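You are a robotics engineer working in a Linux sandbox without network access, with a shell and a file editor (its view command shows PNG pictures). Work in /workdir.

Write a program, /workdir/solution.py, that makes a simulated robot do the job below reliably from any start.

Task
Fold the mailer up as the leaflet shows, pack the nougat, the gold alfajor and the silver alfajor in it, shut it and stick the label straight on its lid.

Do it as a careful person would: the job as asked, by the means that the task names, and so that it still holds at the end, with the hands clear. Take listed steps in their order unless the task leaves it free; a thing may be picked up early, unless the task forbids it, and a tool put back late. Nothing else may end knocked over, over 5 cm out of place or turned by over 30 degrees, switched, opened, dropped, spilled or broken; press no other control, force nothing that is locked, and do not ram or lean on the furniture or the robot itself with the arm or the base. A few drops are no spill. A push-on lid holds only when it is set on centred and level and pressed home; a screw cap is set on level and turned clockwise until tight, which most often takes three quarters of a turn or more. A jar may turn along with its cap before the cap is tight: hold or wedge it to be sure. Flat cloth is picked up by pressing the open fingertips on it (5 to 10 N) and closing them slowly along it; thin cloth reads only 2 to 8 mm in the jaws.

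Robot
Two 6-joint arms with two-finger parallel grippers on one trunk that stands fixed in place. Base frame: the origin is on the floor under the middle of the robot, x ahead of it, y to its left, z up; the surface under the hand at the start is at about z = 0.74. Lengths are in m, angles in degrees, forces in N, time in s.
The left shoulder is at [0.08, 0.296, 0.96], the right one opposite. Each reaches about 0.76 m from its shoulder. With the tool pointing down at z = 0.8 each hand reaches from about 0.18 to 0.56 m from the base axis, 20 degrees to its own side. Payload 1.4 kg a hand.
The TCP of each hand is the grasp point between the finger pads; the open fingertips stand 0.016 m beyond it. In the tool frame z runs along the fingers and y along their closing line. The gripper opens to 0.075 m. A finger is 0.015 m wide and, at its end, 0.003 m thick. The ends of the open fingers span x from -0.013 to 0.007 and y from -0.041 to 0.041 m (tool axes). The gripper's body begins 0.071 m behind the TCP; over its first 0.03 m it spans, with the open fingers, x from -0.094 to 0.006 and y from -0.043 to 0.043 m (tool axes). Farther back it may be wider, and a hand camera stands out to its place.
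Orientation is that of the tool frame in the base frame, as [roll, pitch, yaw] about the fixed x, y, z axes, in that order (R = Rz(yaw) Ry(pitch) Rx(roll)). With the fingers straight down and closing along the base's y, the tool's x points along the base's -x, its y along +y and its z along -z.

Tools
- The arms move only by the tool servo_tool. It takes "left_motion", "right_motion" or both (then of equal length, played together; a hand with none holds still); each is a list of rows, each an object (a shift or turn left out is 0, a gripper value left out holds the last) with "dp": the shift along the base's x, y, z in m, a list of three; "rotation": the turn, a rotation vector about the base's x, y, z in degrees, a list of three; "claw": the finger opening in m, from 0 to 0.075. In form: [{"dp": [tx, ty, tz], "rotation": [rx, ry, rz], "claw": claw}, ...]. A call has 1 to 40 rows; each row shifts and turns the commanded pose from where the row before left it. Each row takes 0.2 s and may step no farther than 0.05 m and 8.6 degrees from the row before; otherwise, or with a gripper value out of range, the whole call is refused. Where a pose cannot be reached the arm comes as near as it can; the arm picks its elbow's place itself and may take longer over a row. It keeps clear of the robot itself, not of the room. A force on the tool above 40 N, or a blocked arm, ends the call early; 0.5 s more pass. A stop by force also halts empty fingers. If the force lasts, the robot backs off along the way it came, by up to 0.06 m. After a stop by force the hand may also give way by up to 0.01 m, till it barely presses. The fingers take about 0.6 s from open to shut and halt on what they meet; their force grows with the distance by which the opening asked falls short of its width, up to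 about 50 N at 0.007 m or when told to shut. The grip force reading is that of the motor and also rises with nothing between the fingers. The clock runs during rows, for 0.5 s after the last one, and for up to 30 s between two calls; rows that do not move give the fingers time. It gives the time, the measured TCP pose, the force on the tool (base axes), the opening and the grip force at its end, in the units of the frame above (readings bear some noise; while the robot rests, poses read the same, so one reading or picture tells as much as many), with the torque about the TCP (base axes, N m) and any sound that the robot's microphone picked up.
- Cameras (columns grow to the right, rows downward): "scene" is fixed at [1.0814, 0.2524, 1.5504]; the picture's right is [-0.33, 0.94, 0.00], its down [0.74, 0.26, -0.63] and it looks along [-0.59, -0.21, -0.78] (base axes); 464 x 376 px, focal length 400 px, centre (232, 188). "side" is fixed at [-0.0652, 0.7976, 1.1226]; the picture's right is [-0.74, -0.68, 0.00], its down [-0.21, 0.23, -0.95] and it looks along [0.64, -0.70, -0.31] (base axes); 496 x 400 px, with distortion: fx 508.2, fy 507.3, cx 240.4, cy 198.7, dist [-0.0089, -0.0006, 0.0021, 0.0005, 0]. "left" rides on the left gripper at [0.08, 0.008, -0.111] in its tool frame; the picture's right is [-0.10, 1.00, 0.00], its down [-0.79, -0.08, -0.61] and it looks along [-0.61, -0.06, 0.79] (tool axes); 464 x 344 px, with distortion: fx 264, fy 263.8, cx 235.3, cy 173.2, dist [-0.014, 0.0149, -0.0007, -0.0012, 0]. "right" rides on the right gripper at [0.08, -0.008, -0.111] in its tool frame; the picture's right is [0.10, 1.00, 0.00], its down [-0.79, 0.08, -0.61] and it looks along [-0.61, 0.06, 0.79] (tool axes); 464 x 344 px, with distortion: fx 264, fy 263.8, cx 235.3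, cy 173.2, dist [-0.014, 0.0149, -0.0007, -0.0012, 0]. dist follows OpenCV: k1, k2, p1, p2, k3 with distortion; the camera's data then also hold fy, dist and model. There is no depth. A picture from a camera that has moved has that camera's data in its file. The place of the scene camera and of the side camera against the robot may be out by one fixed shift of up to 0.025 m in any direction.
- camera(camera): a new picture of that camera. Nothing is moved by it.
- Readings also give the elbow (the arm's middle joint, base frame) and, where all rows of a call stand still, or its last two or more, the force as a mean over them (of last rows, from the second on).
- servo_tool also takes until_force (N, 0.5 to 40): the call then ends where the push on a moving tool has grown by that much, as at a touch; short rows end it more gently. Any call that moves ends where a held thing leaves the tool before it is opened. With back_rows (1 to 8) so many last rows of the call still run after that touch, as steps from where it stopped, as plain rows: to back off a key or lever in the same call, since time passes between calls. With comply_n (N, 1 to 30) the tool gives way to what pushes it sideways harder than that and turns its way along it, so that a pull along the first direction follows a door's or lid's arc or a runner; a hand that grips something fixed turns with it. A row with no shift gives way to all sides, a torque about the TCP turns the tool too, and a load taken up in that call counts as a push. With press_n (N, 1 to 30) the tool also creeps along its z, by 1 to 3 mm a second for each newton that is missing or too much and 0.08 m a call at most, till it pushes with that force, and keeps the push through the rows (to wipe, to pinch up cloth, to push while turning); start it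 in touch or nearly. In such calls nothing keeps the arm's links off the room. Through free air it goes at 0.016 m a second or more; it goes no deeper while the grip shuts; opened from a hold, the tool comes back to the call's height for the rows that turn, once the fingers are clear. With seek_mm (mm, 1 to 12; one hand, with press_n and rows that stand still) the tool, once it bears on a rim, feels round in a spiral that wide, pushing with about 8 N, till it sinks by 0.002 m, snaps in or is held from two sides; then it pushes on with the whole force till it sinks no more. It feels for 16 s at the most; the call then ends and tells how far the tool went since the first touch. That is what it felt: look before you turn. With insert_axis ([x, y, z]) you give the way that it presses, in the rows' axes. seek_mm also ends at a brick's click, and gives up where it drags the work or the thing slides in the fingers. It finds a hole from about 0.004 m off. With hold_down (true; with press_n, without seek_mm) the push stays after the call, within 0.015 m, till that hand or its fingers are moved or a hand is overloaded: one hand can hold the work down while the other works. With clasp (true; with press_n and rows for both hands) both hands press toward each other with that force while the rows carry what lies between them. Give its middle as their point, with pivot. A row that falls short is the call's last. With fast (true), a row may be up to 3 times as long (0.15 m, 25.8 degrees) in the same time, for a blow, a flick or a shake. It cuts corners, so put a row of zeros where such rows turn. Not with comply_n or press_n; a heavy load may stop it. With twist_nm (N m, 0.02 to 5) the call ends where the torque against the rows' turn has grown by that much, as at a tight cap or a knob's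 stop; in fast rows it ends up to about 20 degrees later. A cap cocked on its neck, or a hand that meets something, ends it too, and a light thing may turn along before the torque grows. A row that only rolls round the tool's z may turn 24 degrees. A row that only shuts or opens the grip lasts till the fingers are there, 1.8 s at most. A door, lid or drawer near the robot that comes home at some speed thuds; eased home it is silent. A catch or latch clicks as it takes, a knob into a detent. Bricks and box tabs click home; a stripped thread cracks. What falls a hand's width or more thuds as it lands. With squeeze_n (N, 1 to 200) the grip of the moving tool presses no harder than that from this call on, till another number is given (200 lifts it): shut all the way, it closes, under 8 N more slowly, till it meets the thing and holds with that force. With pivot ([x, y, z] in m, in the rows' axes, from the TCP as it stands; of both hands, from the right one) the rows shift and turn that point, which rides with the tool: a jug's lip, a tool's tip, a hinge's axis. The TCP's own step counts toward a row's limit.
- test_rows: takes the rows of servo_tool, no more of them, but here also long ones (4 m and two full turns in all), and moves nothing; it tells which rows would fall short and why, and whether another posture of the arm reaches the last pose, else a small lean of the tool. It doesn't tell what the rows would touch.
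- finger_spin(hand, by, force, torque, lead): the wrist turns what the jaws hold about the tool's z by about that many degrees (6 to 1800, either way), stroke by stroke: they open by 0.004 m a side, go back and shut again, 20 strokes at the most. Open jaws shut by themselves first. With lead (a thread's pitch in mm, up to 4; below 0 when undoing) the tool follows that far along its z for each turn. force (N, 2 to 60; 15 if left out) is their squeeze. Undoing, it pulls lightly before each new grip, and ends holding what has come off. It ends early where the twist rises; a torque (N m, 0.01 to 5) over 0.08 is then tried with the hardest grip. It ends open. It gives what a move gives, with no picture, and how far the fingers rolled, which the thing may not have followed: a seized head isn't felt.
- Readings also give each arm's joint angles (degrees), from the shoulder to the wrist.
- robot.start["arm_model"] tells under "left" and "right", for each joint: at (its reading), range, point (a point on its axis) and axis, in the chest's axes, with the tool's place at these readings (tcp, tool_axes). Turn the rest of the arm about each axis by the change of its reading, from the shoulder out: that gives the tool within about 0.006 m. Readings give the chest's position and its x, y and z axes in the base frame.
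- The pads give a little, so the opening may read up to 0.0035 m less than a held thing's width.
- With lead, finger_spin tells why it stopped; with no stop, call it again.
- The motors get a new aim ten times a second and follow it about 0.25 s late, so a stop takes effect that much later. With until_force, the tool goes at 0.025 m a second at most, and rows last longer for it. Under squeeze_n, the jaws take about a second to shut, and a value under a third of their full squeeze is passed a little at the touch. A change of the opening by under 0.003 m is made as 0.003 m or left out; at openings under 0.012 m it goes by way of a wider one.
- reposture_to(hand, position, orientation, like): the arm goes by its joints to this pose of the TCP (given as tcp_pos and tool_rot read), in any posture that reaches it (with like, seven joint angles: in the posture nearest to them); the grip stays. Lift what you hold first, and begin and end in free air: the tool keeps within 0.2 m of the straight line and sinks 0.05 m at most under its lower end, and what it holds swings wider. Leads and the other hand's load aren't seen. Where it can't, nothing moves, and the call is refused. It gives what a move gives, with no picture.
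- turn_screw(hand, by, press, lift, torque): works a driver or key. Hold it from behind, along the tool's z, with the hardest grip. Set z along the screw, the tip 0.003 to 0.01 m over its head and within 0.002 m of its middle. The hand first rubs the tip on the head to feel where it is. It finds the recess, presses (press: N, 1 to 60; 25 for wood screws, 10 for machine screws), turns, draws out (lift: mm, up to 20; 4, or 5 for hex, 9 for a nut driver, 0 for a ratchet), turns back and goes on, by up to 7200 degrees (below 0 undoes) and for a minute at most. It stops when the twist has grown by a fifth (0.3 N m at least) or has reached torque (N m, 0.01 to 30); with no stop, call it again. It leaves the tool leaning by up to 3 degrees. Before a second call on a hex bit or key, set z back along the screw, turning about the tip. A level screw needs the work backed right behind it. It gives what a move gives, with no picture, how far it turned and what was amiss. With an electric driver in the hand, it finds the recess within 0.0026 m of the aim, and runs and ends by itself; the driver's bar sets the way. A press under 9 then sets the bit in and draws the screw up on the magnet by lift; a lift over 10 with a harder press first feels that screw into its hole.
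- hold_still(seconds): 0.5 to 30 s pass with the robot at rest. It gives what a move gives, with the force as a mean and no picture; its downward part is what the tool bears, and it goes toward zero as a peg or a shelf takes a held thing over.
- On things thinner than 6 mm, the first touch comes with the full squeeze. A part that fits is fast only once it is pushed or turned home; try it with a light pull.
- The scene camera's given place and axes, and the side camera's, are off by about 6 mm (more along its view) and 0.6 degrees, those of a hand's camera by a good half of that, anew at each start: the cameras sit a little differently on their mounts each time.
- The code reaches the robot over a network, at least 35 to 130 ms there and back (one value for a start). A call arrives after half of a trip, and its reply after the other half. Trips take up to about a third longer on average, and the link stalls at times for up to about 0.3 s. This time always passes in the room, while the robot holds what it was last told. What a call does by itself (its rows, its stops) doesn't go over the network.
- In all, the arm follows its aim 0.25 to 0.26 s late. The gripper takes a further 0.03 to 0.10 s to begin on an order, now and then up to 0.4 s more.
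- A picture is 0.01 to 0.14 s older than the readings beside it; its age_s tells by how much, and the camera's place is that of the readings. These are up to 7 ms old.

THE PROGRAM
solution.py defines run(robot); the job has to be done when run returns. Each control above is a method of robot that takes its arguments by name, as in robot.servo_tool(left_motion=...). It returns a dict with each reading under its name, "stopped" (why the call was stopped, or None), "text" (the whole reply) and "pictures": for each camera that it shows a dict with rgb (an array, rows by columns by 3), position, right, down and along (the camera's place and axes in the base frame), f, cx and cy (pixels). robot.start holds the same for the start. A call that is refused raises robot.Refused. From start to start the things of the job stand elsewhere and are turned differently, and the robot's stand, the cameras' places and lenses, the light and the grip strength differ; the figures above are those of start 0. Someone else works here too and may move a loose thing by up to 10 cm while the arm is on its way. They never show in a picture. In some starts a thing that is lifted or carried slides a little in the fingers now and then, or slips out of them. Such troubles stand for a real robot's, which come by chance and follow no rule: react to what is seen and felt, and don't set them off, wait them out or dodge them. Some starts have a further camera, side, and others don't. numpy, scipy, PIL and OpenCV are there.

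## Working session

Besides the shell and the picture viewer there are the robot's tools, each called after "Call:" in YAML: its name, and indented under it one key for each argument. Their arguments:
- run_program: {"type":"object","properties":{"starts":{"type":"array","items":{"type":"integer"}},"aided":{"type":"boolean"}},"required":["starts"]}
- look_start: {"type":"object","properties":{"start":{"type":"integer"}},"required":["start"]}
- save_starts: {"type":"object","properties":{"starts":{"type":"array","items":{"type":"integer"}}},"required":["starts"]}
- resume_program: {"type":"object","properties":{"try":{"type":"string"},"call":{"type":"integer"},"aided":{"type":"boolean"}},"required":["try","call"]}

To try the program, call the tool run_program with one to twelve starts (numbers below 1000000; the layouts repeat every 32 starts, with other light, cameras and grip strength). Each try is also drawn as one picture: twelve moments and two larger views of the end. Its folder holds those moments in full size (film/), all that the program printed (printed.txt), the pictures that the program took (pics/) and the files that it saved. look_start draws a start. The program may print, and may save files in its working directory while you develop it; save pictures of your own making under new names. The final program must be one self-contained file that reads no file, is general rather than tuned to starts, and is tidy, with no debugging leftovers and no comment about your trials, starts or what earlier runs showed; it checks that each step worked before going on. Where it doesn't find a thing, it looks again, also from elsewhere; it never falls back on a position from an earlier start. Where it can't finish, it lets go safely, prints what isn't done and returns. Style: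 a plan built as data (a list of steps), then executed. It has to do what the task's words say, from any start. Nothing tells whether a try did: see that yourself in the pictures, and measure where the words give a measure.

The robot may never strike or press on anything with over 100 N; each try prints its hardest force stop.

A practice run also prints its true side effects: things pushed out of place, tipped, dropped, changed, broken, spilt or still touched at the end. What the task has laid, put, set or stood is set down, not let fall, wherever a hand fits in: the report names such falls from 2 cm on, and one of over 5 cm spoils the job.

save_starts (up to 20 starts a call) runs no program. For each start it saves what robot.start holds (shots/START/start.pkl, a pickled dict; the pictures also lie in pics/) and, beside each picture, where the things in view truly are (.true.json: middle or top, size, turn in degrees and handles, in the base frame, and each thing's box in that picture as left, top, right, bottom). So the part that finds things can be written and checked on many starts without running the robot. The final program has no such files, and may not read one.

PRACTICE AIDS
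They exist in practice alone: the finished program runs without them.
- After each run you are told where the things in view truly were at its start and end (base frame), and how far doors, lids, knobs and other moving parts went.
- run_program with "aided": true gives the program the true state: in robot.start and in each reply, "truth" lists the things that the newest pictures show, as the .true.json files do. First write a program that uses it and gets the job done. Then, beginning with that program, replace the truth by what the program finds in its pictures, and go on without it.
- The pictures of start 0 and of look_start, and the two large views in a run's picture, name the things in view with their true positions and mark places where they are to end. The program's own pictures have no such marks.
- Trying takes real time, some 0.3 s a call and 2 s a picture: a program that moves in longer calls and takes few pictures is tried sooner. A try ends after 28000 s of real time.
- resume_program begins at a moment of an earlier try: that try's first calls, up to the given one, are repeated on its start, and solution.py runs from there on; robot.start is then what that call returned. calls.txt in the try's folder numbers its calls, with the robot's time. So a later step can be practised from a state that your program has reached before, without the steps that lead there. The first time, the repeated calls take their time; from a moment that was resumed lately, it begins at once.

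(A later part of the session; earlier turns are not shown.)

```bash
cd /workdir; cat src/f_plan.py src/g_job.py
```

```text
# ---------------------------------------------------------------- keeping clear

def gripper_balls():
    """Balls that fill the shut gripper: centres in the tool frame, radii, and the side of the finger (or 0)."""
    balls = []
    heights, backs, fronts, thicknesses = np.array(FINGER_SECTIONS)[::-1].T
    for z in (0.0145, 0.009, 0.002, -0.007, -0.018, -0.031, -0.046, -0.066):
        back, front, radius = (np.interp(z, heights, part) for part in (backs, fronts, thicknesses / 2))
        for x in np.linspace(back + radius, front - radius, 2 if z > -0.01 else 3 if z > -0.05 else 4):
            balls += [(x, s * radius, z, radius, s) for s in (1, -1)]
    balls += [(x, y, -0.085, 0.016, 0) for x in (-0.083, -0.045, -0.007) for y in (-0.029, 0.029)]
    balls += [(-0.044, 0, -0.12, 0.035, 0), (-0.044, 0, -0.166, 0.04, 0), (0.015, 0, -0.128, 0.016, 0), (0.055, 0, -0.128, 0.016, 0)]
    balls += [(0.095, y, -0.119, 0.022, 0) for y in (-0.008, 0.008)]
    balls = np.array(balls)
    return balls[:, :3], balls[:, 3], balls[:, 4]


BALL_CENTRE, BALL_RADIUS, BALL_SIDE = gripper_balls()
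ARM_BALLS = np.array([(0, 0, 0, 1), (0, 0, 1, 0), (0, 0.25, 0.75, 0), (0, 0.5, 0.5, 0), (0, 0.75, 0.25, 0), (0, 1, 0, 0)])
RADII = np.r_[BALL_RADIUS, 0.04, 0.045, 0.04, 0.04, 0.045, 0.055]
ON_FINGER = np.r_[BALL_SIDE != 0, np.zeros(len(ARM_BALLS), bool)]
ON_TIP = ON_FINGER & (np.resize(BALL_CENTRE[:, 2], len(RADII)) > -0.035)
ROOM = np.r_[np.clip(0.2 * (np.linalg.norm(BALL_CENTRE - EZ * TIP, axis=1) - 0.007), 0, 0.016), [0.02] * len(ARM_BALLS)]
COARSE = (RADII > 0.009) | (np.arange(len(RADII)) % 6 < 2)
TRUNK = (pose((0, 0, 0.9)), vec(0.06, 0.06, 0.5))
PEDESTAL = (pose((0, 0, 0.5)), vec(0.146, 0.45, 0.35))


def panel_boxes():
    """Boxes that fill the panels of the flat blank: name, panel number, pose and half sizes."""
    boxes = []
    for i, name in enumerate(NAMES):
        low, high = OUTLINES[i].min(0), OUTLINES[i].max(0)
        if name.endswith("wing"):
            side = np.sign(low[1])
            low[0], high[0] = 0.168, 0.218
            boxes.append((name + " root", i, pose((0.1645, side * 0.1, 0), rot(EZ, side * 50)), vec(0.03, 0.02, CARD / 2)))
        boxes.append((name, i, pose((low + high) / 2), (high - low + EZ * CARD) / 2))
    return boxes


PANEL_BOXES = panel_boxes()


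def solids_of(mailer):
    """The panels that stand off the table, as boxes by name: pose and half sizes."""
    poses = mailer.poses()
    return {name: (poses[i] @ place, halves) for name, i, place, halves in PANEL_BOXES
            if poses[i, 2, 2] < 0.999 or poses[i, 2, 3] > TABLE + 0.01}


def posed_balls(hand, tools, claw):
    """Centres of an arm's balls for an array of poses, and how far its joints go into their last degrees."""
    q, bones = hand.chain.postures(tools)
    centres = (BALL_CENTRE + np.outer(BALL_SIDE, EY) * np.asarray(claw)[..., None, None] / 2) @ np.swapaxes(tools[..., :3, :3], -1, -2) + tools[..., None, :3, 3]
    low, high = hand.limits(0.15)
    return np.concatenate([centres, ARM_BALLS @ bones], -2), np.maximum(np.maximum(low - q, q - high), 0) / 0.13


def crowding(centres, solids, touch, extra=0.0, radii=RADII):
    """For each ball, how much of the room it should have is taken: 0 for none, 1 where it runs into something."""
    room = ROOM + extra
    taken = (room - (centres[..., 2] - radii - TABLE)) / (room + 0.008) * ~(ON_FINGER & ("table" in touch))
    if solids:
        frames, halves = (np.array(part) for part in zip(*solids.values()))
        axes = frames[:, :3, :3].transpose(1, 2, 0).reshape(3, -1).astype(np.float32)
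        origins = np.einsum("bji,bj->ib", frames[:, :3, :3], frames[:, :3, 3]).astype(np.float32)
        beyond = np.abs((centres.astype(np.float32) @ axes).reshape(*centres.shape[:-1], 3, -1) - origins) - halves.T.astype(np.float32)
        distance = np.sqrt((np.maximum(beyond, 0) ** 2).sum(-2)) + np.minimum(beyond.max(-2), 0) - radii[:, None]
        allowed = ON_FINGER[:, None] & np.array([name in touch for name in solids])
        wanted = np.where(allowed, 0, np.asarray(room)[..., None] + 0.004)
        share = (wanted - distance) / (wanted + np.where(allowed, 0.006, 0.001))
        taken = np.maximum(taken, (share * ~(ON_TIP[:, None] & ("all" in touch))).max(-1))
    return np.maximum(taken, 0)


def widened(centres, tools, claw):
    """The balls with the jaws wide open, as the robot takes them when it keeps clear of itself."""
    sides = np.r_[BALL_SIDE, np.zeros(len(ARM_BALLS))][:, None]
    return centres + sides * (tools[..., :3, 1] * (0.0375 - np.asarray(claw)[..., None] / 2))[..., None, :]


def cramping(wide):
    """The same against the robot's pedestal."""
    beyond = np.abs(wide[..., :len(BALL_SIDE), :] - PEDESTAL[0][:3, 3]) - PEDESTAL[1]
    distance = np.linalg.norm(np.maximum(beyond, 0), axis=-1) + np.minimum(beyond.max(-1), 0) - BALL_RADIUS
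    return np.maximum((0.04 - distance + np.where(BALL_SIDE == 0, 0.008, 0.02)) / 0.025, 0).max(-1, keepdims=True)


def jostling(one, other, extra=0.0):
    """The same between the two arms."""
    one, other = one[..., COARSE, :], other[..., COARSE, :]
    squared = (one ** 2).sum(-1)[..., None] + (other ** 2).sum(-1)[..., None, :] - 2 * one @ np.swapaxes(other, -1, -2)
    distance = np.sqrt(np.maximum(squared, 0)) - RADII[COARSE] - RADII[COARSE, None]
    return np.maximum((0.03 + extra - distance.min(-1)) / (0.03 + extra), 0)


class Moment:
    """A moment of a planned action: its phase, the mailer's shape, and the stops of the hands that move."""

    def __init__(self, phase, mailer, stops):
        self.phase, self.mailer, self.stops = phase, mailer, stops


def judge(script, solids, still):
    """The cost of a list of moments, and its worst tightness: beyond 1 it cannot be run. Still are hands that stay put."""
    cost, worst, placed = 0, 0, {}
    wide = {hand: posed_balls(hand, hand.tool(), 0.075)[0] for hand in still}
    for moment in script:
        around, parts = {**solids, **solids_of(moment.mailer)}, []
        for hand, stop in moment.stops.items():
            centres, strain = posed_balls(hand, stop.tool, stop.claw)
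            placed[hand] = (centres, stop.touch)
            wide[hand] = widened(centres, stop.tool, stop.claw)
            parts += [strain, cramping(wide[hand])]
        parts += [crowding(centres, around, touch) for centres, touch in placed.values()]
        if len(wide) == 2:
            parts.append(jostling(*wide.values()))
        for part in parts:
            cost = cost + part.max(-1) ** 2 + 0.1 * (part ** 2).sum(-1)
            worst = np.maximum(worst, part.max(-1))
        if judge.verbose and max(p.max() for p in parts) > judge.verbose:  #dev
            trace("  key", moment.phase, [h.name for h in moment.stops], [(round(float(p.max()), 2), int(p.argmax())) for p in parts], culprits(placed, around))  #dev
    return cost, worst


judge.verbose = False  #dev
RANDOM = np.random.default_rng(1)


def choose(rate, ranges, rounds=6, count=160):
    """The parameters within their ranges that rate best. A range is (low, high) or (low, liked, high)."""
    low, high = (np.array([r[k] for r in ranges.values()], float) for k in (0, -1))
    liked = np.array([r[1] if len(r) == 3 else np.nan for r in ranges.values()])
    trial = RANDOM.uniform(low, high, (2 * count, len(low)))
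    for _ in range(rounds):
        cost, worst = rate(dict(zip(ranges, trial.T)))
        cost = cost + np.nansum(((trial - liked) / (high - low + 1e-9)) ** 2, 1)
        order = np.argsort(cost)[:count // 8]
        elite, best = trial[order], (float(cost[order[0]]), float(worst[order[0]]), dict(zip(ranges, trial[order[0]])))
        parents = elite[RANDOM.integers(len(elite), size=(3, count))]
        fresh = (parents[0] + elite[0]) / 2 + 0.6 * (parents[1] - parents[2]) + RANDOM.normal(0, 0.025, parents[0].shape) * (high - low)
        trial = np.vstack([elite[:4], np.clip(fresh, low, high)])
    return best


def route(hand, stop, other, solids):
    """Stops that take a hand to this one by its joints, round everything; None if there is no such way."""
    begin, end = hand.joints(), hand.solve(stop.tool)[0]
    claw = max(hand.opening, stop.claw or 0)
    still = posed_balls(other, other.tool(), 0.075)[0]
    radii = RADII + 0.028 * (hand.carries is not None) * (np.arange(len(RADII)) < 4)
    shares = np.linspace(0, 1, 25)
    blend = np.array([np.interp(shares, (0, 0.33, 0.67, 1), row) for row in np.eye(4)]).T
    extra = 0.015 * np.minimum(np.minimum(shares, 1 - shares) * 5, 1)[:, None]

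    def corners(p):
        bulge = np.stack(list(p.values()), -1).reshape(-1, 2, 6)
        return np.linspace(begin, end, 4) + np.pad(bulge, ((0, 0), (1, 1), (0, 0)))

    def tightness(q):
        tools = hand.chain.tools(q)
        centres, strain = posed_balls(hand, tools, claw)
        wide = widened(centres, tools, claw)
        taken = np.maximum(crowding(centres, solids, (), extra, radii).max(-1), jostling(wide, still, 2 * extra).max(-1))
        return np.maximum(taken, np.maximum(strain.max(-1), cramping(wide)[..., 0]) * 0.8)

    def rate(p):
        q = corners(p)
        taken = tightness(blend @ q)
        taken = taken - np.maximum(np.maximum(direct[0] * (1 - shares * 8), direct[-1] * (shares * 8 - 7)) - 0.3, 0)
        return (np.maximum(taken, 0) ** 3).sum(1) + 0.15 * np.linalg.norm(np.diff(q, axis=1), axis=2).sum(1), taken[:, 1:-1].max(1)

    direct = tightness(begin + (end - begin) * shares[:, None])
    if direct.max() < 0.25:
        return [stop]
    for span in (0.3, 0.7):
        cost, worst, p = choose(rate, {k: (-span, 0, span) for k in range(12)}, 6, 48)
        if worst < 0.8:
            return [stop.but(tool=tool) for tool in hand.chain.tools(corners(p)[0, 1:3])] + [stop]
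    trace("no route", hand.name, worst, direct.round(1))  #dev
    return None


# ---------------------------------------------------------------- the job's state

class Thing:
    """A loose thing that is to be packed."""

    def __init__(self, frame, halves):
        self.frame, self.halves, self.round = frame, halves, halves[0] == halves[1]

    def fits(self, opening):
        return abs(opening - 2 * self.halves[1]) < 0.007


class Job:
    """What is known of the mailer and the things round it, and the moves that every step needs."""

    def __init__(self, rig):
        self.rig, self.mailer = rig, None
        self.fixtures = {"trunk": TRUNK}
        self.things, self.kept = {}, []

    def other(self, hand):
        return self.rig.left if hand is self.rig.right else self.rig.right

    def solids(self, ignored=()):
        return {**self.fixtures, **{name: (thing.frame, thing.halves) for name, thing in self.things.items() if name not in ignored}}

    def handy_place(self, hand):
        return apply(self.mailer.frame, (0.03, hand.side * 0.22, 0))

    def overhang(self):
        return self.edge - apply(self.mailer.frame, (-LID_HINGE, 0, 0))[0]

    def place_for_blank(self):
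        return pose(EX * (self.overhang() - 0.03)) @ self.mailer.frame

    def place_for_box(self):
        return pose((0.39, 0.02, TABLE + CARD / 2), rot(EZ, 3))

    def follow(self, motion):
        """Takes the mailer to have slid over the table with a hand."""
        frame = motion @ self.mailer.frame
        self.mailer = Mailer(pose((*frame[:2, 3], TABLE + CARD / 2), rot(EZ, yaw_of(frame))), self.mailer.angles)

    def look(self, unsure=None, shift=0.006, turn=2.0, reach=16):
        """Brings the mailer's place and creases up to date; unsure gives creases and the angles that they may have."""
        views = [self.rig.view(name) for name in self.rig.fixed[:1] + list(SIDES)]
        slack = {name: 2.5 for name in NAMES[1:] if abs(self.mailer[name]) > 1}
        for name, angles in (unsure or {}).items():
            expected = self.mailer[name]
            self.mailer = min((self.mailer.folded({name: angle}) for angle in [expected, *angles]),
                              key=lambda shape: mismatch(views, shape) + 3e-6 * abs(shape[name] - expected))
            slack[name] = 8
        fit = Fit(views, self.mailer, shift, turn, slack).run(reach)
        self.mailer = fit.mailer
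        report(self, fit)  #dev
        return fit

    def travel(self, stops):
        """Takes the hands to these stops through free air, one after the other."""
        waiting = list(stops)
        for _ in range(4):
            around = {**self.solids(), **solids_of(self.mailer)}
            for hand in waiting[:]:
                way = route(hand, stops[hand], self.other(hand), around)
                if way and self.rig.move({hand: way}, 0.25, free=True, jaws=hand.carries is None):
                    waiting.remove(hand)
            if not waiting:
                return
            aside = self.other(waiting[0])
            way = aside not in self.kept and route(aside, parked(aside), waiting[0], around)
            if way:
                self.rig.move({aside: way}, 0.25, free=True, jaws=aside.carries is None)
                waiting += [aside] if aside in stops and aside not in waiting else []
        raise Unfinished("no free way for the hands")

    def play(self, script, phases, speed, **options):
        """Runs the moments of these phases."""
        moments = [moment for moment in script if moment.phase in phases.split()]
        paths = {hand: [] for moment in moments for hand in moment.stops}
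        for moment in moments:
            for hand, path in paths.items():
                path.append(moment.stops.get(hand, path[-1] if path else hand.held()))
        done = self.rig.move(paths, speed, **options)
        show_move(self, phases, paths)  #dev
        return done

    def plan(self, action):
        """The best way of doing an action: its tightness, its parameters and its hands."""
        plans = []
        for way in action.ways(self):
            plans.append((*choose(lambda p: judge(action.script(self, p, *way), self.solids(getattr(action, "ignores", ())), self.kept), action.ranges(self, *way)), way))
            if plans[-1][1] < 0.65:
                break
        cost, worst, p, way = min(plans, key=lambda plan: plan[0])
        show_plan(self, action, plans, cost, worst, p, way)  #dev
        return worst, p, way

    def approach(self, action):
        """Plans an action, takes the hands to its start and looks again. Returns its script, and its way."""
        worst, p, way = self.plan(action)
        if worst > 1.3:
            raise Unfinished("the hands cannot get at it")
        starts = action.script(self, p, *way)[0].stops
        idle = [hand for hand in self.rig.hands.values() if hand not in starts and hand not in self.kept]
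        self.travel({**{hand: parked(hand) for hand in idle if np.linalg.norm(gap(hand.goal, parked(hand).tool)) > 0.01}, **starts})
        action.look(self) if hasattr(action, "look") else self.look()
        return lambda: action.script(self, p, *way), way

    def perform(self, action):
        script, way = self.approach(action)
        action.run(self, script, *way)
```

```bash
cd /workdir; cat src/h_fold.py
```

```text
# ---------------------------------------------------------------- holding the mailer

NO_FORCE = np.zeros(3)
TILT = 10.0


def tool_at(point, axes, spot):
    """The pose that puts a spot of the tool at a point."""
    return pose(point - turned(axes, spot), axes)


def section(height):
    """The corners of the shut fingers' cross section at that height over their tips."""
    heights, *sizes = np.array(FINGER_SECTIONS)[::-1].T
    back, front, thick = (np.interp(TIP - height, heights, size) for size in sizes)
    return np.array(box_corners((back, front), (-thick, thick), (TIP - height,)))


def foremost(axes, direction, corners=section(0)):
    """The spot of the shut fingertips that stands out most in a direction."""
    reach = turned(np.swapaxes(axes, -1, -2), direction) @ corners.T
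    weight = np.exp((reach - reach.max(-1, keepdims=True)) / 0.0005)
    return weight @ corners / weight.sum(-1, keepdims=True)


def on_panel(mailer, panel, u, v, w=0.0):
    return apply(mailer.poses()[INDEX[panel]], np.stack(np.broadcast_arrays(u, v, w), -1))


def scaled(amount, direction):
    return np.asarray(amount)[..., None] * direction


def stop_of(script, phase, hand):
    return next(moment.stops[hand] for moment in reversed(script) if moment.phase == phase and hand in moment.stops)


class Press:
    """Holds a flat panel down with the shut fingertips."""

    def __init__(self, panel, us, vs):
        self.panel, self.us, self.vs = panel, us, vs

    def ranges(self, hand):
        return {"hold u": self.us, "hold v": self.vs, "hold heading": (-140, 140), "hold pitch": (-10, 10, 50), "hold roll": (-35, 0, 35)}

    def script(self, job, p, hand):
        """Where the hand starts, and the moments up to the hold."""
        mailer = job.mailer
        axes = facing(yaw_of(mailer.frame) + p["hold heading"], p["hold pitch"], p["hold roll"])
        point = on_panel(mailer, self.panel, p["hold u"], p["hold v"], CARD / 2)
        down = Stop(tool_at(point, axes, foremost(axes, -EZ)), 0.0, -10 * EZ)
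        return down.but(EZ * 0.04, force=NO_FORCE), [Moment("hold", mailer, {hand: down})]

    def take(self, job, script, hand):
        down = stop_of(script, "hold", hand)
        job.rig.move({hand: down.but(EZ * 0.006, force=NO_FORCE)}, 0.08)
        job.rig.move({hand: [down.but(force=NO_FORCE), down]}, 0.03)

    def leave(self, job, script, hand):
        down = stop_of(script, "hold", hand).but(force=NO_FORCE)
        job.rig.move({hand: [down, down.but(EZ * 0.01), down.but(EZ * 0.04)]}, 0.08)


class Slide:
    """Drags the flat blank under the open fingertips until its front wall juts out over the table's edge."""

    tries = 4

    def done(self, job):
        return job.overhang() > 0.018

    def ways(self, job):
        return [(hand,) for hand in sorted(job.rig.hands.values(), key=lambda hand: -hand.side * job.mailer.frame[1, 3])]

    def ranges(self, job, hand):
        return {"heading": (-130, 130), "pitch": (0, 10, 45), "u": (-0.01, 0.02, 0.02)}

    def script(self, job, p, hand):
        mailer, goal = job.mailer, job.place_for_blank()
        axes = facing(yaw_of(mailer.frame) + p["heading"], p["pitch"])
        down = Stop(tool_at(on_panel(mailer, "base", p["u"], 0, CARD / 2), axes, vec(0.007, 0, TIP)), 0.05, -5 * EZ)
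        there = down.carried(goal @ inv(mailer.frame)).but(-EX * 0.012, force=-5 * EZ - 3 * EX)
        return [Moment("start", mailer, {hand: down.but(EZ * 0.04, force=NO_FORCE)}), Moment("down", mailer, {hand: down.but(EZ * 0.005, force=NO_FORCE)}),
                Moment("press", mailer, {hand: down.but(force=NO_FORCE)}), Moment("press", mailer, {hand: down}),
                Moment("drag", mailer, {hand: down.but(-EX * 0.005, force=there.force)}),
                Moment("drag", Mailer(goal), {hand: there}), Moment("up", Mailer(goal), {hand: there.but(force=NO_FORCE)}),
                Moment("up", Mailer(goal), {hand: there.but(EZ * 0.06, force=NO_FORCE)})]

    def run(self, job, script, hand):
        script = script()
        job.play(script, "down", 0.08)
        job.play(script, "press", 0.03)
        job.play(script, "drag", 0.03)
        job.mailer = job.mailer.moved(hand.tool() @ inv(stop_of(script, "press", hand).tool))
        job.mailer.frame = pose((*job.mailer.frame[:2, 3], TABLE + CARD / 2), rot(EZ, yaw_of(job.mailer.frame)))
        job.play(script, "up", 0.08)
        job.look(shift=0.02, turn=5, reach=40)


# ---------------------------------------------------------------- folding

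FULL_FOLD = 141.0
DWELL = 7.0


def set_after(peak):
    """The angle that a crease keeps after it was held at the peak."""
    return 0.63 * (peak - 10)


def outward(panel):
    return np.array(PANELS[panel][2] + (0,), float)


def hands_for(job, name):
    """The named hand, or both with the nearer one first."""
    hands = job.rig.hands
    return [hands[name]] if name else sorted(hands.values(), key=lambda hand: -hand.side * job.mailer.frame[1, 3])


def crease_heading(panel, flip):
    """The heading along a crease of the flat blank, with the panel on the hand's left (flip 1) or right."""
    out = outward(panel)
    return wrap(math.degrees(math.atan2(out[1], out[0])) - 90 * flip)


def flips(job, hand, panel):
    """The flips that the hand's wrist can turn to, the easier one first."""
    turn = {flip: abs(wrap(yaw_of(job.mailer.frame) + crease_heading(panel, flip) - bearing(hand, job.mailer.frame[:3, 3]))) for flip in (1, -1)}
    return sorted((flip for flip in turn if turn[flip] < 130), key=turn.get)


def length_of(panel):
    """How far a panel reaches from its crease, without its tabs."""
    return (OUTLINES[INDEX[panel]] - CREASE_POINT[INDEX[panel]]).dot(outward(panel)).max() - 0.004 * panel.endswith("inner")


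class Pry:
    """Raises a panel off the table with one hand: a fingertip presses at the crease,
    the other finger's pad grips the panel's edge, and the hand rolls over. Part of the bend stays."""

    SQUEEZE, PRESS, tries = 7.0, 12.0, 8

    def __init__(self, panel, hand, along, rolls, enough):
        self.panel, self.hand, self.along, self.rolls, self.enough = panel, hand, along, rolls, enough
        self.slips = 0

    def done(self, job):
        return job.mailer[self.panel] > self.enough

    def ways(self, job):
        return [(hand, flip, roll) for roll in self.rolls for hand in hands_for(job, self.hand) for flip in flips(job, hand, self.panel)]

    def ranges(self, job, *way):
        return {"side": (-1, 1), "along": self.along, "pitch": (-12, 2, 14), "end pitch": (-25, 2, 40)}

    def script(self, job, p, hand, flip, roll):
        mailer, out, i = job.mailer, outward(self.panel), INDEX[self.panel]
        frame, begin = mailer.frame[:3, :3], max(mailer[self.panel], 0)
        reach = length_of(self.panel) * math.cos(math.radians(begin))
        opening = min(0.075, reach + 0.009)
        spare = float(np.clip(opening - reach, 0.0045, 0.007))
        tilt = math.degrees(CARD / opening) + (1.2, 2.0, 0.6)[self.slips % 3] if begin < 5 else 0.0
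        along = p["along"] * (np.sign(p["side"]) if self.panel == "front" else 1)
        pivot = apply(mailer.frame, CREASE_POINT[i] + scaled(along, np.abs(np.cross(out, EZ))) + out * (reach + spare - opening) + EZ * CARD / 2)

        def stop(angle, claw):
            pitch = p["pitch"] + (p["end pitch"] - p["pitch"]) * max(0.0, angle - 12) / (roll - 12)
            axes = frame @ rot(CREASE_AXIS[i], angle - tilt) @ facing(crease_heading(self.panel, flip), pitch)
            tip = np.stack(np.broadcast_arrays(np.clip(pitch * 0.002, -0.007, 0.007), -flip * claw / 2, TIP), -1)
            return Stop(tool_at(pivot, axes, tip), claw, -self.PRESS * EZ, ("all", "table"), tip)

        down, left = stop(0, opening), mailer.folded({self.panel: set_after(begin + roll)})
        off = stop(roll, opening).but(force=NO_FORCE)
        wide = stop(0, min(0.075, opening + 0.014 * (begin > 12))).but(force=NO_FORCE)
        return [Moment("start", mailer, {hand: wide.but(EZ * 0.045, touch=(self.panel,))}), Moment("near", mailer, {hand: wide.but(EZ * 0.007)}),
                Moment("press", mailer, {hand: down.but(force=NO_FORCE)}), Moment("press", mailer, {hand: down}),
                *(Moment("roll", mailer.folded({self.panel: begin + angle}), {hand: stop(angle, opening - spare - 0.002)}) for angle in np.linspace(0, roll, 6)[1:]),
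                Moment("leave", left, {hand: off}), Moment("leave", left, {hand: off.but(EZ * 0.012)}),
                Moment("leave", left, {hand: stop(roll / 2, opening).but(EZ * 0.05, force=NO_FORCE)})]

    def run(self, job, script, hand, flip, roll):
        script, rig = script(), job.rig
        opening = stop_of(script, "press", hand).claw
        empty = opening - 0.021
        job.play(script, "near", 0.08)
        rig.settle([hand], 0.001, 2)
        job.play(script, "press", 0.03)
        rig.grip(hand, empty, squeeze_n=self.SQUEEZE)
        trace("  opening", hand.opening, opening)  #dev
        self.slips += 1
        if hand.opening > empty + 0.003:
            job.play(script, "roll", 0.08, jaws=False)
            if hand.opening > empty + 0.003:
                rig.wait(4.0)
                job.mailer, self.slips = script[-1].mailer, self.slips - 1
            trace("  opening", hand.opening)  #dev
            rig.grip(hand, opening, squeeze_n=200)
            job.play(script, "leave", 0.1)
        else:
            rig.move({hand: [hand.held().but(force=NO_FORCE), script[0].stops[hand]]}, 0.08, squeeze_n=200)
        job.look({self.panel: range(0, 50, 8)}, shift=0.01)


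def pinching(shape, panel, u, v, aim, flip):
    """The tool's pose with the fingers on either face of a panel. Their tips are at (u, v) of the blank, and they point along aim in it."""
    axes = rot(EZ, aim) @ np.array([flip * EY, flip * EZ, EX]).T
    return shape.poses()[INDEX[panel]] @ tool_at(np.stack(np.broadcast_arrays(u, v, 0.0), -1), axes, EZ * TIP)


def shapes_between(one, other, step=22.0):
    count = max(1, math.ceil(np.abs(other.angles - one.angles).sum() / step))
    return [Mailer(one.frame, one.angles + (other.angles - one.angles) * k / count) for k in range(1, count + 1)]


class Carry:
    """Pinches a raised panel and carries it round until the creases have the angles of the peak, then eases it back.
    The other hand holds the mailer, or else this one presses it down."""

    MARGIN, tries = 0.009, 3

    def __init__(self, panel, hand, spot, aims, lags, peak, enough, holds=None, keep=False):
        self.panel, self.hand, self.spot, self.aims, self.lags, self.keep = panel, hand, spot, aims, lags, keep
        self.peak, self.holds, self.enough, self.crease = peak, holds, enough, next(iter(peak))

    def done(self, job):
        return job.mailer[self.crease] > self.enough

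    def ways(self, job):
        return [(hand, flip, lag) for lag in self.lags for hand in hands_for(job, self.hand) for flip in (1, -1)]

    def ranges(self, job, hand, flip, lag):
        return {"u": self.spot[0], "v": self.spot[1], "aim": self.aims, **(self.holds.ranges(job.other(hand)) if self.holds else {})}

    def rest(self, mailer):
        return mailer.folded({name: max(set_after(angle), mailer[name]) for name, angle in self.peak.items()})

    def script(self, job, p, hand, flip, lag):
        mailer, rest, i = job.mailer, self.rest(job.mailer), INDEX[self.panel]
        taken, peak = mailer.folded({self.panel: mailer[self.panel] + lag}), mailer.folded(self.peak)
        radius = (np.stack(np.broadcast_arrays(p["u"], p["v"], 0.0), -1) - CREASE_POINT[i]) @ outward(self.panel)
        force = NO_FORCE if self.holds else -6 * EZ
        hinge = INDEX[self.crease]
        anchor, axis = apply(mailer.poses()[hinge], CREASE_POINT[hinge]), mailer.poses()[hinge, :3, :3] @ CREASE_AXIS[hinge]

        def grip(shape):
            tool = pinching(shape, self.panel, p["u"], p["v"], p["aim"], flip)
            foot = anchor + scaled((tool[..., :3, 3] - anchor) @ axis, axis)
            return Stop(tool, 0.0, force, (self.panel,), turned(np.swapaxes(tool[..., :3, :3], -1, -2), foot - tool[..., :3, 3]))

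        near, far = radius * math.sin(math.radians(lag)), length_of(self.panel) * math.sin(math.radians(lag))
        around = grip(taken).but(scaled((near + far) / -2, taken.poses()[i, :3, 2]), claw=far - near + 2 * self.MARGIN + CARD, force=NO_FORCE)
        loose = grip(rest).but(claw=2 * self.MARGIN, force=NO_FORCE)
        clear = length_of(self.panel) - radius + 0.012 if self.lags[0] else 0.045
        start, hold = {hand: around.back(clear)}, []
        if self.holds:
            start[job.other(hand)], hold = self.holds.script(job, p, job.other(hand))
        there = [Moment("start", mailer, start), *hold, Moment("around", mailer, {hand: around}),
                 Moment("shut", taken, {hand: grip(taken).but(force=NO_FORCE)}), Moment("fold", taken, {hand: grip(taken)}),
                 *(Moment("fold", shape, {hand: grip(shape)}) for shape in shapes_between(taken, peak))]
        if self.keep:
            return there + [Moment("keep", peak, {hand: grip(peak).but(force=-10 * EZ)})]
        return there + [*(Moment("ease", shape, {hand: grip(shape)}) for shape in shapes_between(peak, rest, 35)),
                        Moment("ease", rest, {hand: loose.but(claw=0.0)}), Moment("leave", rest, {hand: loose}), Moment("leave", rest, {hand: loose.back(clear)})]

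    def run(self, job, script, hand, flip, lag):
        script, rig = script(), job.rig
        if self.holds:
            self.holds.take(job, script, job.other(hand))
        job.play(script, "around", 0.06)
        job.play(script, "shut", 0.02)
        rig.grip(hand, 0.0)
        trace("  opening", hand.opening)  #dev
        caught = 0.001 < hand.opening < 0.005
        if not caught:
            rig.move({hand: [stop_of(script, "around", hand), script[0].stops[hand]]}, 0.08)
        elif self.keep:
            job.play(script, "fold", 0.08)
            job.play(script, "keep", 0.05)
            job.kept.append(hand)
        else:
            job.play(script, "fold", 0.08)
            rig.wait(DWELL)
            show_move(job, "dwell", [hand])  #dev
            job.play(script, "ease", 0.1)
            rig.grip(hand, 2 * self.MARGIN)
            job.play(script, "leave", 0.08)
        if caught:
            job.mailer = script[-1].mailer
        if self.holds:
            self.holds.leave(job, script, job.other(hand))
        job.look({name: () if caught else range(0, 100, 10) for name in self.peak}, shift=0.015, turn=4, reach=32)


class Roll:
    """Rolls a side strip over the ears. The hand that keeps hold tips the mailer so that a fingertip gets under the strip.
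    With the jaws open, one tip then backs the outer wall and the other takes the inner wall round. The jaws bring the tabs
    over their slots, and the gripper's body presses on the wall till they click home."""

    tries = 3

    def __init__(self, side):
        self.side, self.s, self.clicked = side, SIDES[side], False
        self.parts = tuple(f"{side} {part}" for part in ("outer", "top", "inner", "front ear", "back ear"))

    def done(self, job):
        return self.clicked

    def ways(self, job):
        return [(job.rig.hands[self.side], tilt) for tilt in ((22, 30, 14) if job.mailer[self.parts[0]] < 30 else (0,))]

    def ranges(self, job, hand, tilt):
        return {"low u": (-0.012, 0.01, 0.025), "u": (0.025, 0.03, 0.032), "low pitch": (0, 25, 50), "pitch": (42, 45, 47),
                "low roll": (35, 48, 60), "roll": (30, 45, 50)}

    def script(self, job, p, hand, tilt):
        mailer, s, keeper = job.mailer, self.s, job.other(hand)
        outer, top, inner, *ears = self.parts
        opposite = keeper.name + " outer"

        def section_of(shape, panel, v, w):
            """A point of the strip: how far inside the outer wall's crease, and how high."""
            _, v, z = apply(inv(mailer.frame), shape.point(panel, 0, s * v, w))
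            return vec(HALF_WIDTH - s * v, z)

        def stop(backing, folding, force=(0, 0), low=""):
            """From the places of both fingertips, in the same terms."""
            (a, z), (across, up) = np.moveaxis((backing + folding) / 2, -1, 0), np.moveaxis(folding - backing, -1, 0)
            axes = rot(EX, -s * np.degrees(np.arctan2(up, across))) @ facing(0, p[low + "pitch"])
            point = np.stack(np.broadcast_arrays(p[low + "u"], s * (HALF_WIDTH - a), z), -1)
            return Stop(mailer.frame @ tool_at(point, axes, vec(0.004, 0, TIP)), np.hypot(across, up),
                        mailer.frame[:3, :3] @ vec(0, -s * force[0], force[1]), self.parts)

        def shape(wall, fold=0):
            return mailer.folded({outer: wall, top: max(mailer[top], min(fold, 90)), inner: max(mailer[inner], fold - 90),
                                  **{ear: max(mailer[ear], wall) for ear in ears}})

        def slant(degrees):
            return np.stack([np.cos(np.radians(degrees)), np.sin(np.radians(degrees))], -1)

        def tipped(phase, wall, angle, v, w):
            """The mailer tipped about its opposite crease, with the shut fingers beside a point of the strip."""
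            motion = turn_about(apply(mailer.frame, CREASE_POINT[INDEX[opposite]]), mailer.frame[:3, 0], s * angle)
            state = shape(wall).folded({opposite: max(mailer[opposite], angle)}).moved(motion)
            tip = section_of(state, inner, v, w)
            return Moment(phase, state, {hand: stop(tip - 0.002 * slant(p["low roll"]), tip, low="low "), keeper: keeper.held().carried(motion)})

        def over(phase, fold, v, share, clear, force):
            """The folding tip on the inner wall, and the backing tip that far from the outer wall."""
            state, way = shape(90, fold), slant(p["roll"] * share)
            tip = section_of(state, inner, v, -0.0015)
            return Moment(phase, state, {hand: stop(tip - way * (tip[0] + clear) / way[..., :1], tip, force * slant(-fold))})

        begin = max(mailer[outer], 0)
        beside = tipped("tip", begin, tilt, 0.255, -0.015)
        upright, locked = shape(88), shape(90, 180).folded({"front": 90})
        tip = section_of(upright, inner, 0.205, -0.0015)
        shut = stop(vec(-0.0015, 0.034), vec(0.0083, 0.034)).but(claw=0.0)
        return [Moment("start", mailer, {hand: beside.stops[hand].but(touch=())}), beside, tipped("under", begin, tilt, 0.205, -0.022),
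                tipped("under", begin, tilt, 0.198, -0.006), tipped("lift", max(begin, 25), tilt / 2, 0.2, -0.005),
                tipped("lift", max(begin, 55), 0, 0.203, -0.004), Moment("push", upright, {hand: stop(tip - 0.05 * slant(p["roll"]), tip, (2, 0))}),
                over("roll", 45, 0.205, 0.85, 0.016, 3.5), over("roll", 90, 0.21, 0.5, 0.012, 3.5), over("roll", 115, 0.213, 0.3, 0.008, 3.0),
                over("roll", 140, 0.208, 0.1, 0.004, 2.0), over("close", 158, 0.199, 0, 0.002, 1.0), over("close", 178, 0.187, 0, 0.0015, 0),
                Moment("shut", locked, {hand: shut.but(EZ * 0.022)}), Moment("down", locked, {hand: shut}),
                Moment("leave", locked, {hand: shut.but(claw=0.026)}), Moment("leave", locked, {hand: shut.but(EZ * 0.055, claw=0.026)})]

    def run(self, job, script, hand, tilt):
        script, rig = script(), job.rig
        job.play(script, "tip under lift push roll", 0.06)
        save(job, "r" + self.side[0])  #dev
        for _ in range(8):
            job.play(script, "close shut", 0.02, squeeze_n=10)
            rig.grip(hand, 0.0, squeeze_n=4)
            show_move(job, "sq %.4f %.0f" % (hand.opening, hand.squeeze), [hand])  #dev
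            if hand.opening < 0.007:
                break
            if hand.opening < 0.0108 and hand.squeeze < 15:
                self.clicked = self.press_home(job, hand, stop_of(script, "down", hand).but(-EZ * 0.012, spot=(0.006, 0, -0.071)))
                if self.clicked:
                    break
            rig.insist({hand: Stop(hand.goal)}, 0.04, jaws=False)
            rig.insist({hand: stop_of(script, "roll", hand)}, 0.04)
        rig.insist({hand: Stop(hand.goal)}, 0.04, jaws=False)
        rig.grip(hand, 0.026, squeeze_n=200)
        job.play(script, "leave", 0.08)
        job.mailer = script[-1].mailer if self.clicked else job.mailer
        job.look(shift=0.01, turn=3, reach=24)

    def press_home(self, job, hand, down):
        """The ears give way only slowly, so the push is kept up till the click and for a while after it."""
        rig, clicks = job.rig, job.rig.clicks
        rig.insist({hand: down.but(force=-24 * EZ)}, 0.04, jaws=False)
        for _ in range(10):
            rig.wait(3.0)
            show_move(job, "press %.0f %s" % (hand.squeeze, hand.wrench[:3]), [hand])  #dev
            if rig.clicks > clicks:
                rig.wait(8.0)
                show_move(job, "home", [hand])  #dev
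                return True
        return False


class Hold:
    """One hand keeps a flat panel pressed down."""

    def __init__(self, side, press):
        self.side, self.press = side, press

    def done(self, job):
        return job.rig.hands[self.side] in job.kept

    def ways(self, job):
        return [(job.rig.hands[self.side],)]

    def ranges(self, job, hand):
        return self.press.ranges(hand)

    def script(self, job, p, hand):
        start, hold = self.press.script(job, p, hand)
        return [Moment("start", job.mailer, {hand: start}), *hold, Moment("later", job.mailer.folded({"back": 90}), hold[-1].stops)]

    def run(self, job, script, hand):
        self.press.take(job, script(), hand)
        job.kept.append(hand)


class Release:
    """A hand that has kept hold lets go."""

    def __init__(self, side):
        self.side = side

    def done(self, job):
        return job.rig.hands[self.side] not in job.kept

    def perform(self, job):
        hand, rig = job.rig.hands[self.side], job.rig
        job.kept.remove(hand)
        rig.move({hand: Stop(hand.goal)}, 0.05)
        rig.grip(hand, hand.opening + 0.016)
        rig.move({hand: Stop(hand.goal).but(EZ * 0.06)}, 0.08)
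        show_move(job, "release", [hand])  #dev
        job.look({"back": range(50, 95, 8)})


class Keep:
    """One hand pinches a finished side wall and keeps the mailer pressed down."""

    def __init__(self, side, us=(-0.025, -0.005, 0.015), pitches=(10, 30, 50)):
        self.side, self.us, self.pitches = side, us, pitches

    def done(self, job):
        return job.rig.hands[self.side] in job.kept

    def ways(self, job):
        return [(job.rig.hands[self.side],)]

    def ranges(self, job, hand):
        return {"u": self.us, "pitch": self.pitches}

    def script(self, job, p, hand):
        frame, axes = job.mailer.frame, facing(0, p["pitch"])
        point = np.stack(np.broadcast_arrays(p["u"], hand.side * (HALF_WIDTH - 0.0034), 0.042), -1)
        foot = turned(np.swapaxes(axes, -1, -2), -0.042 * EZ) + EZ * TIP
        around = Stop(frame @ tool_at(point, axes, EZ * TIP), 0.03, touch=Roll(self.side).parts, spot=foot)
        return [Moment("start", job.mailer, {hand: around.but(EZ * 0.055)}), Moment("around", job.mailer, {hand: around}),
                Moment("keep", job.mailer, {hand: around.but(claw=0.009, force=-10 * EZ)})]

    def run(self, job, script, hand):
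        script = script()
        job.play(script, "around", 0.08)
        job.rig.grip(hand, 0.0)
        job.play(script, "keep", 0.05, jaws=False)
        job.kept.append(hand)
```

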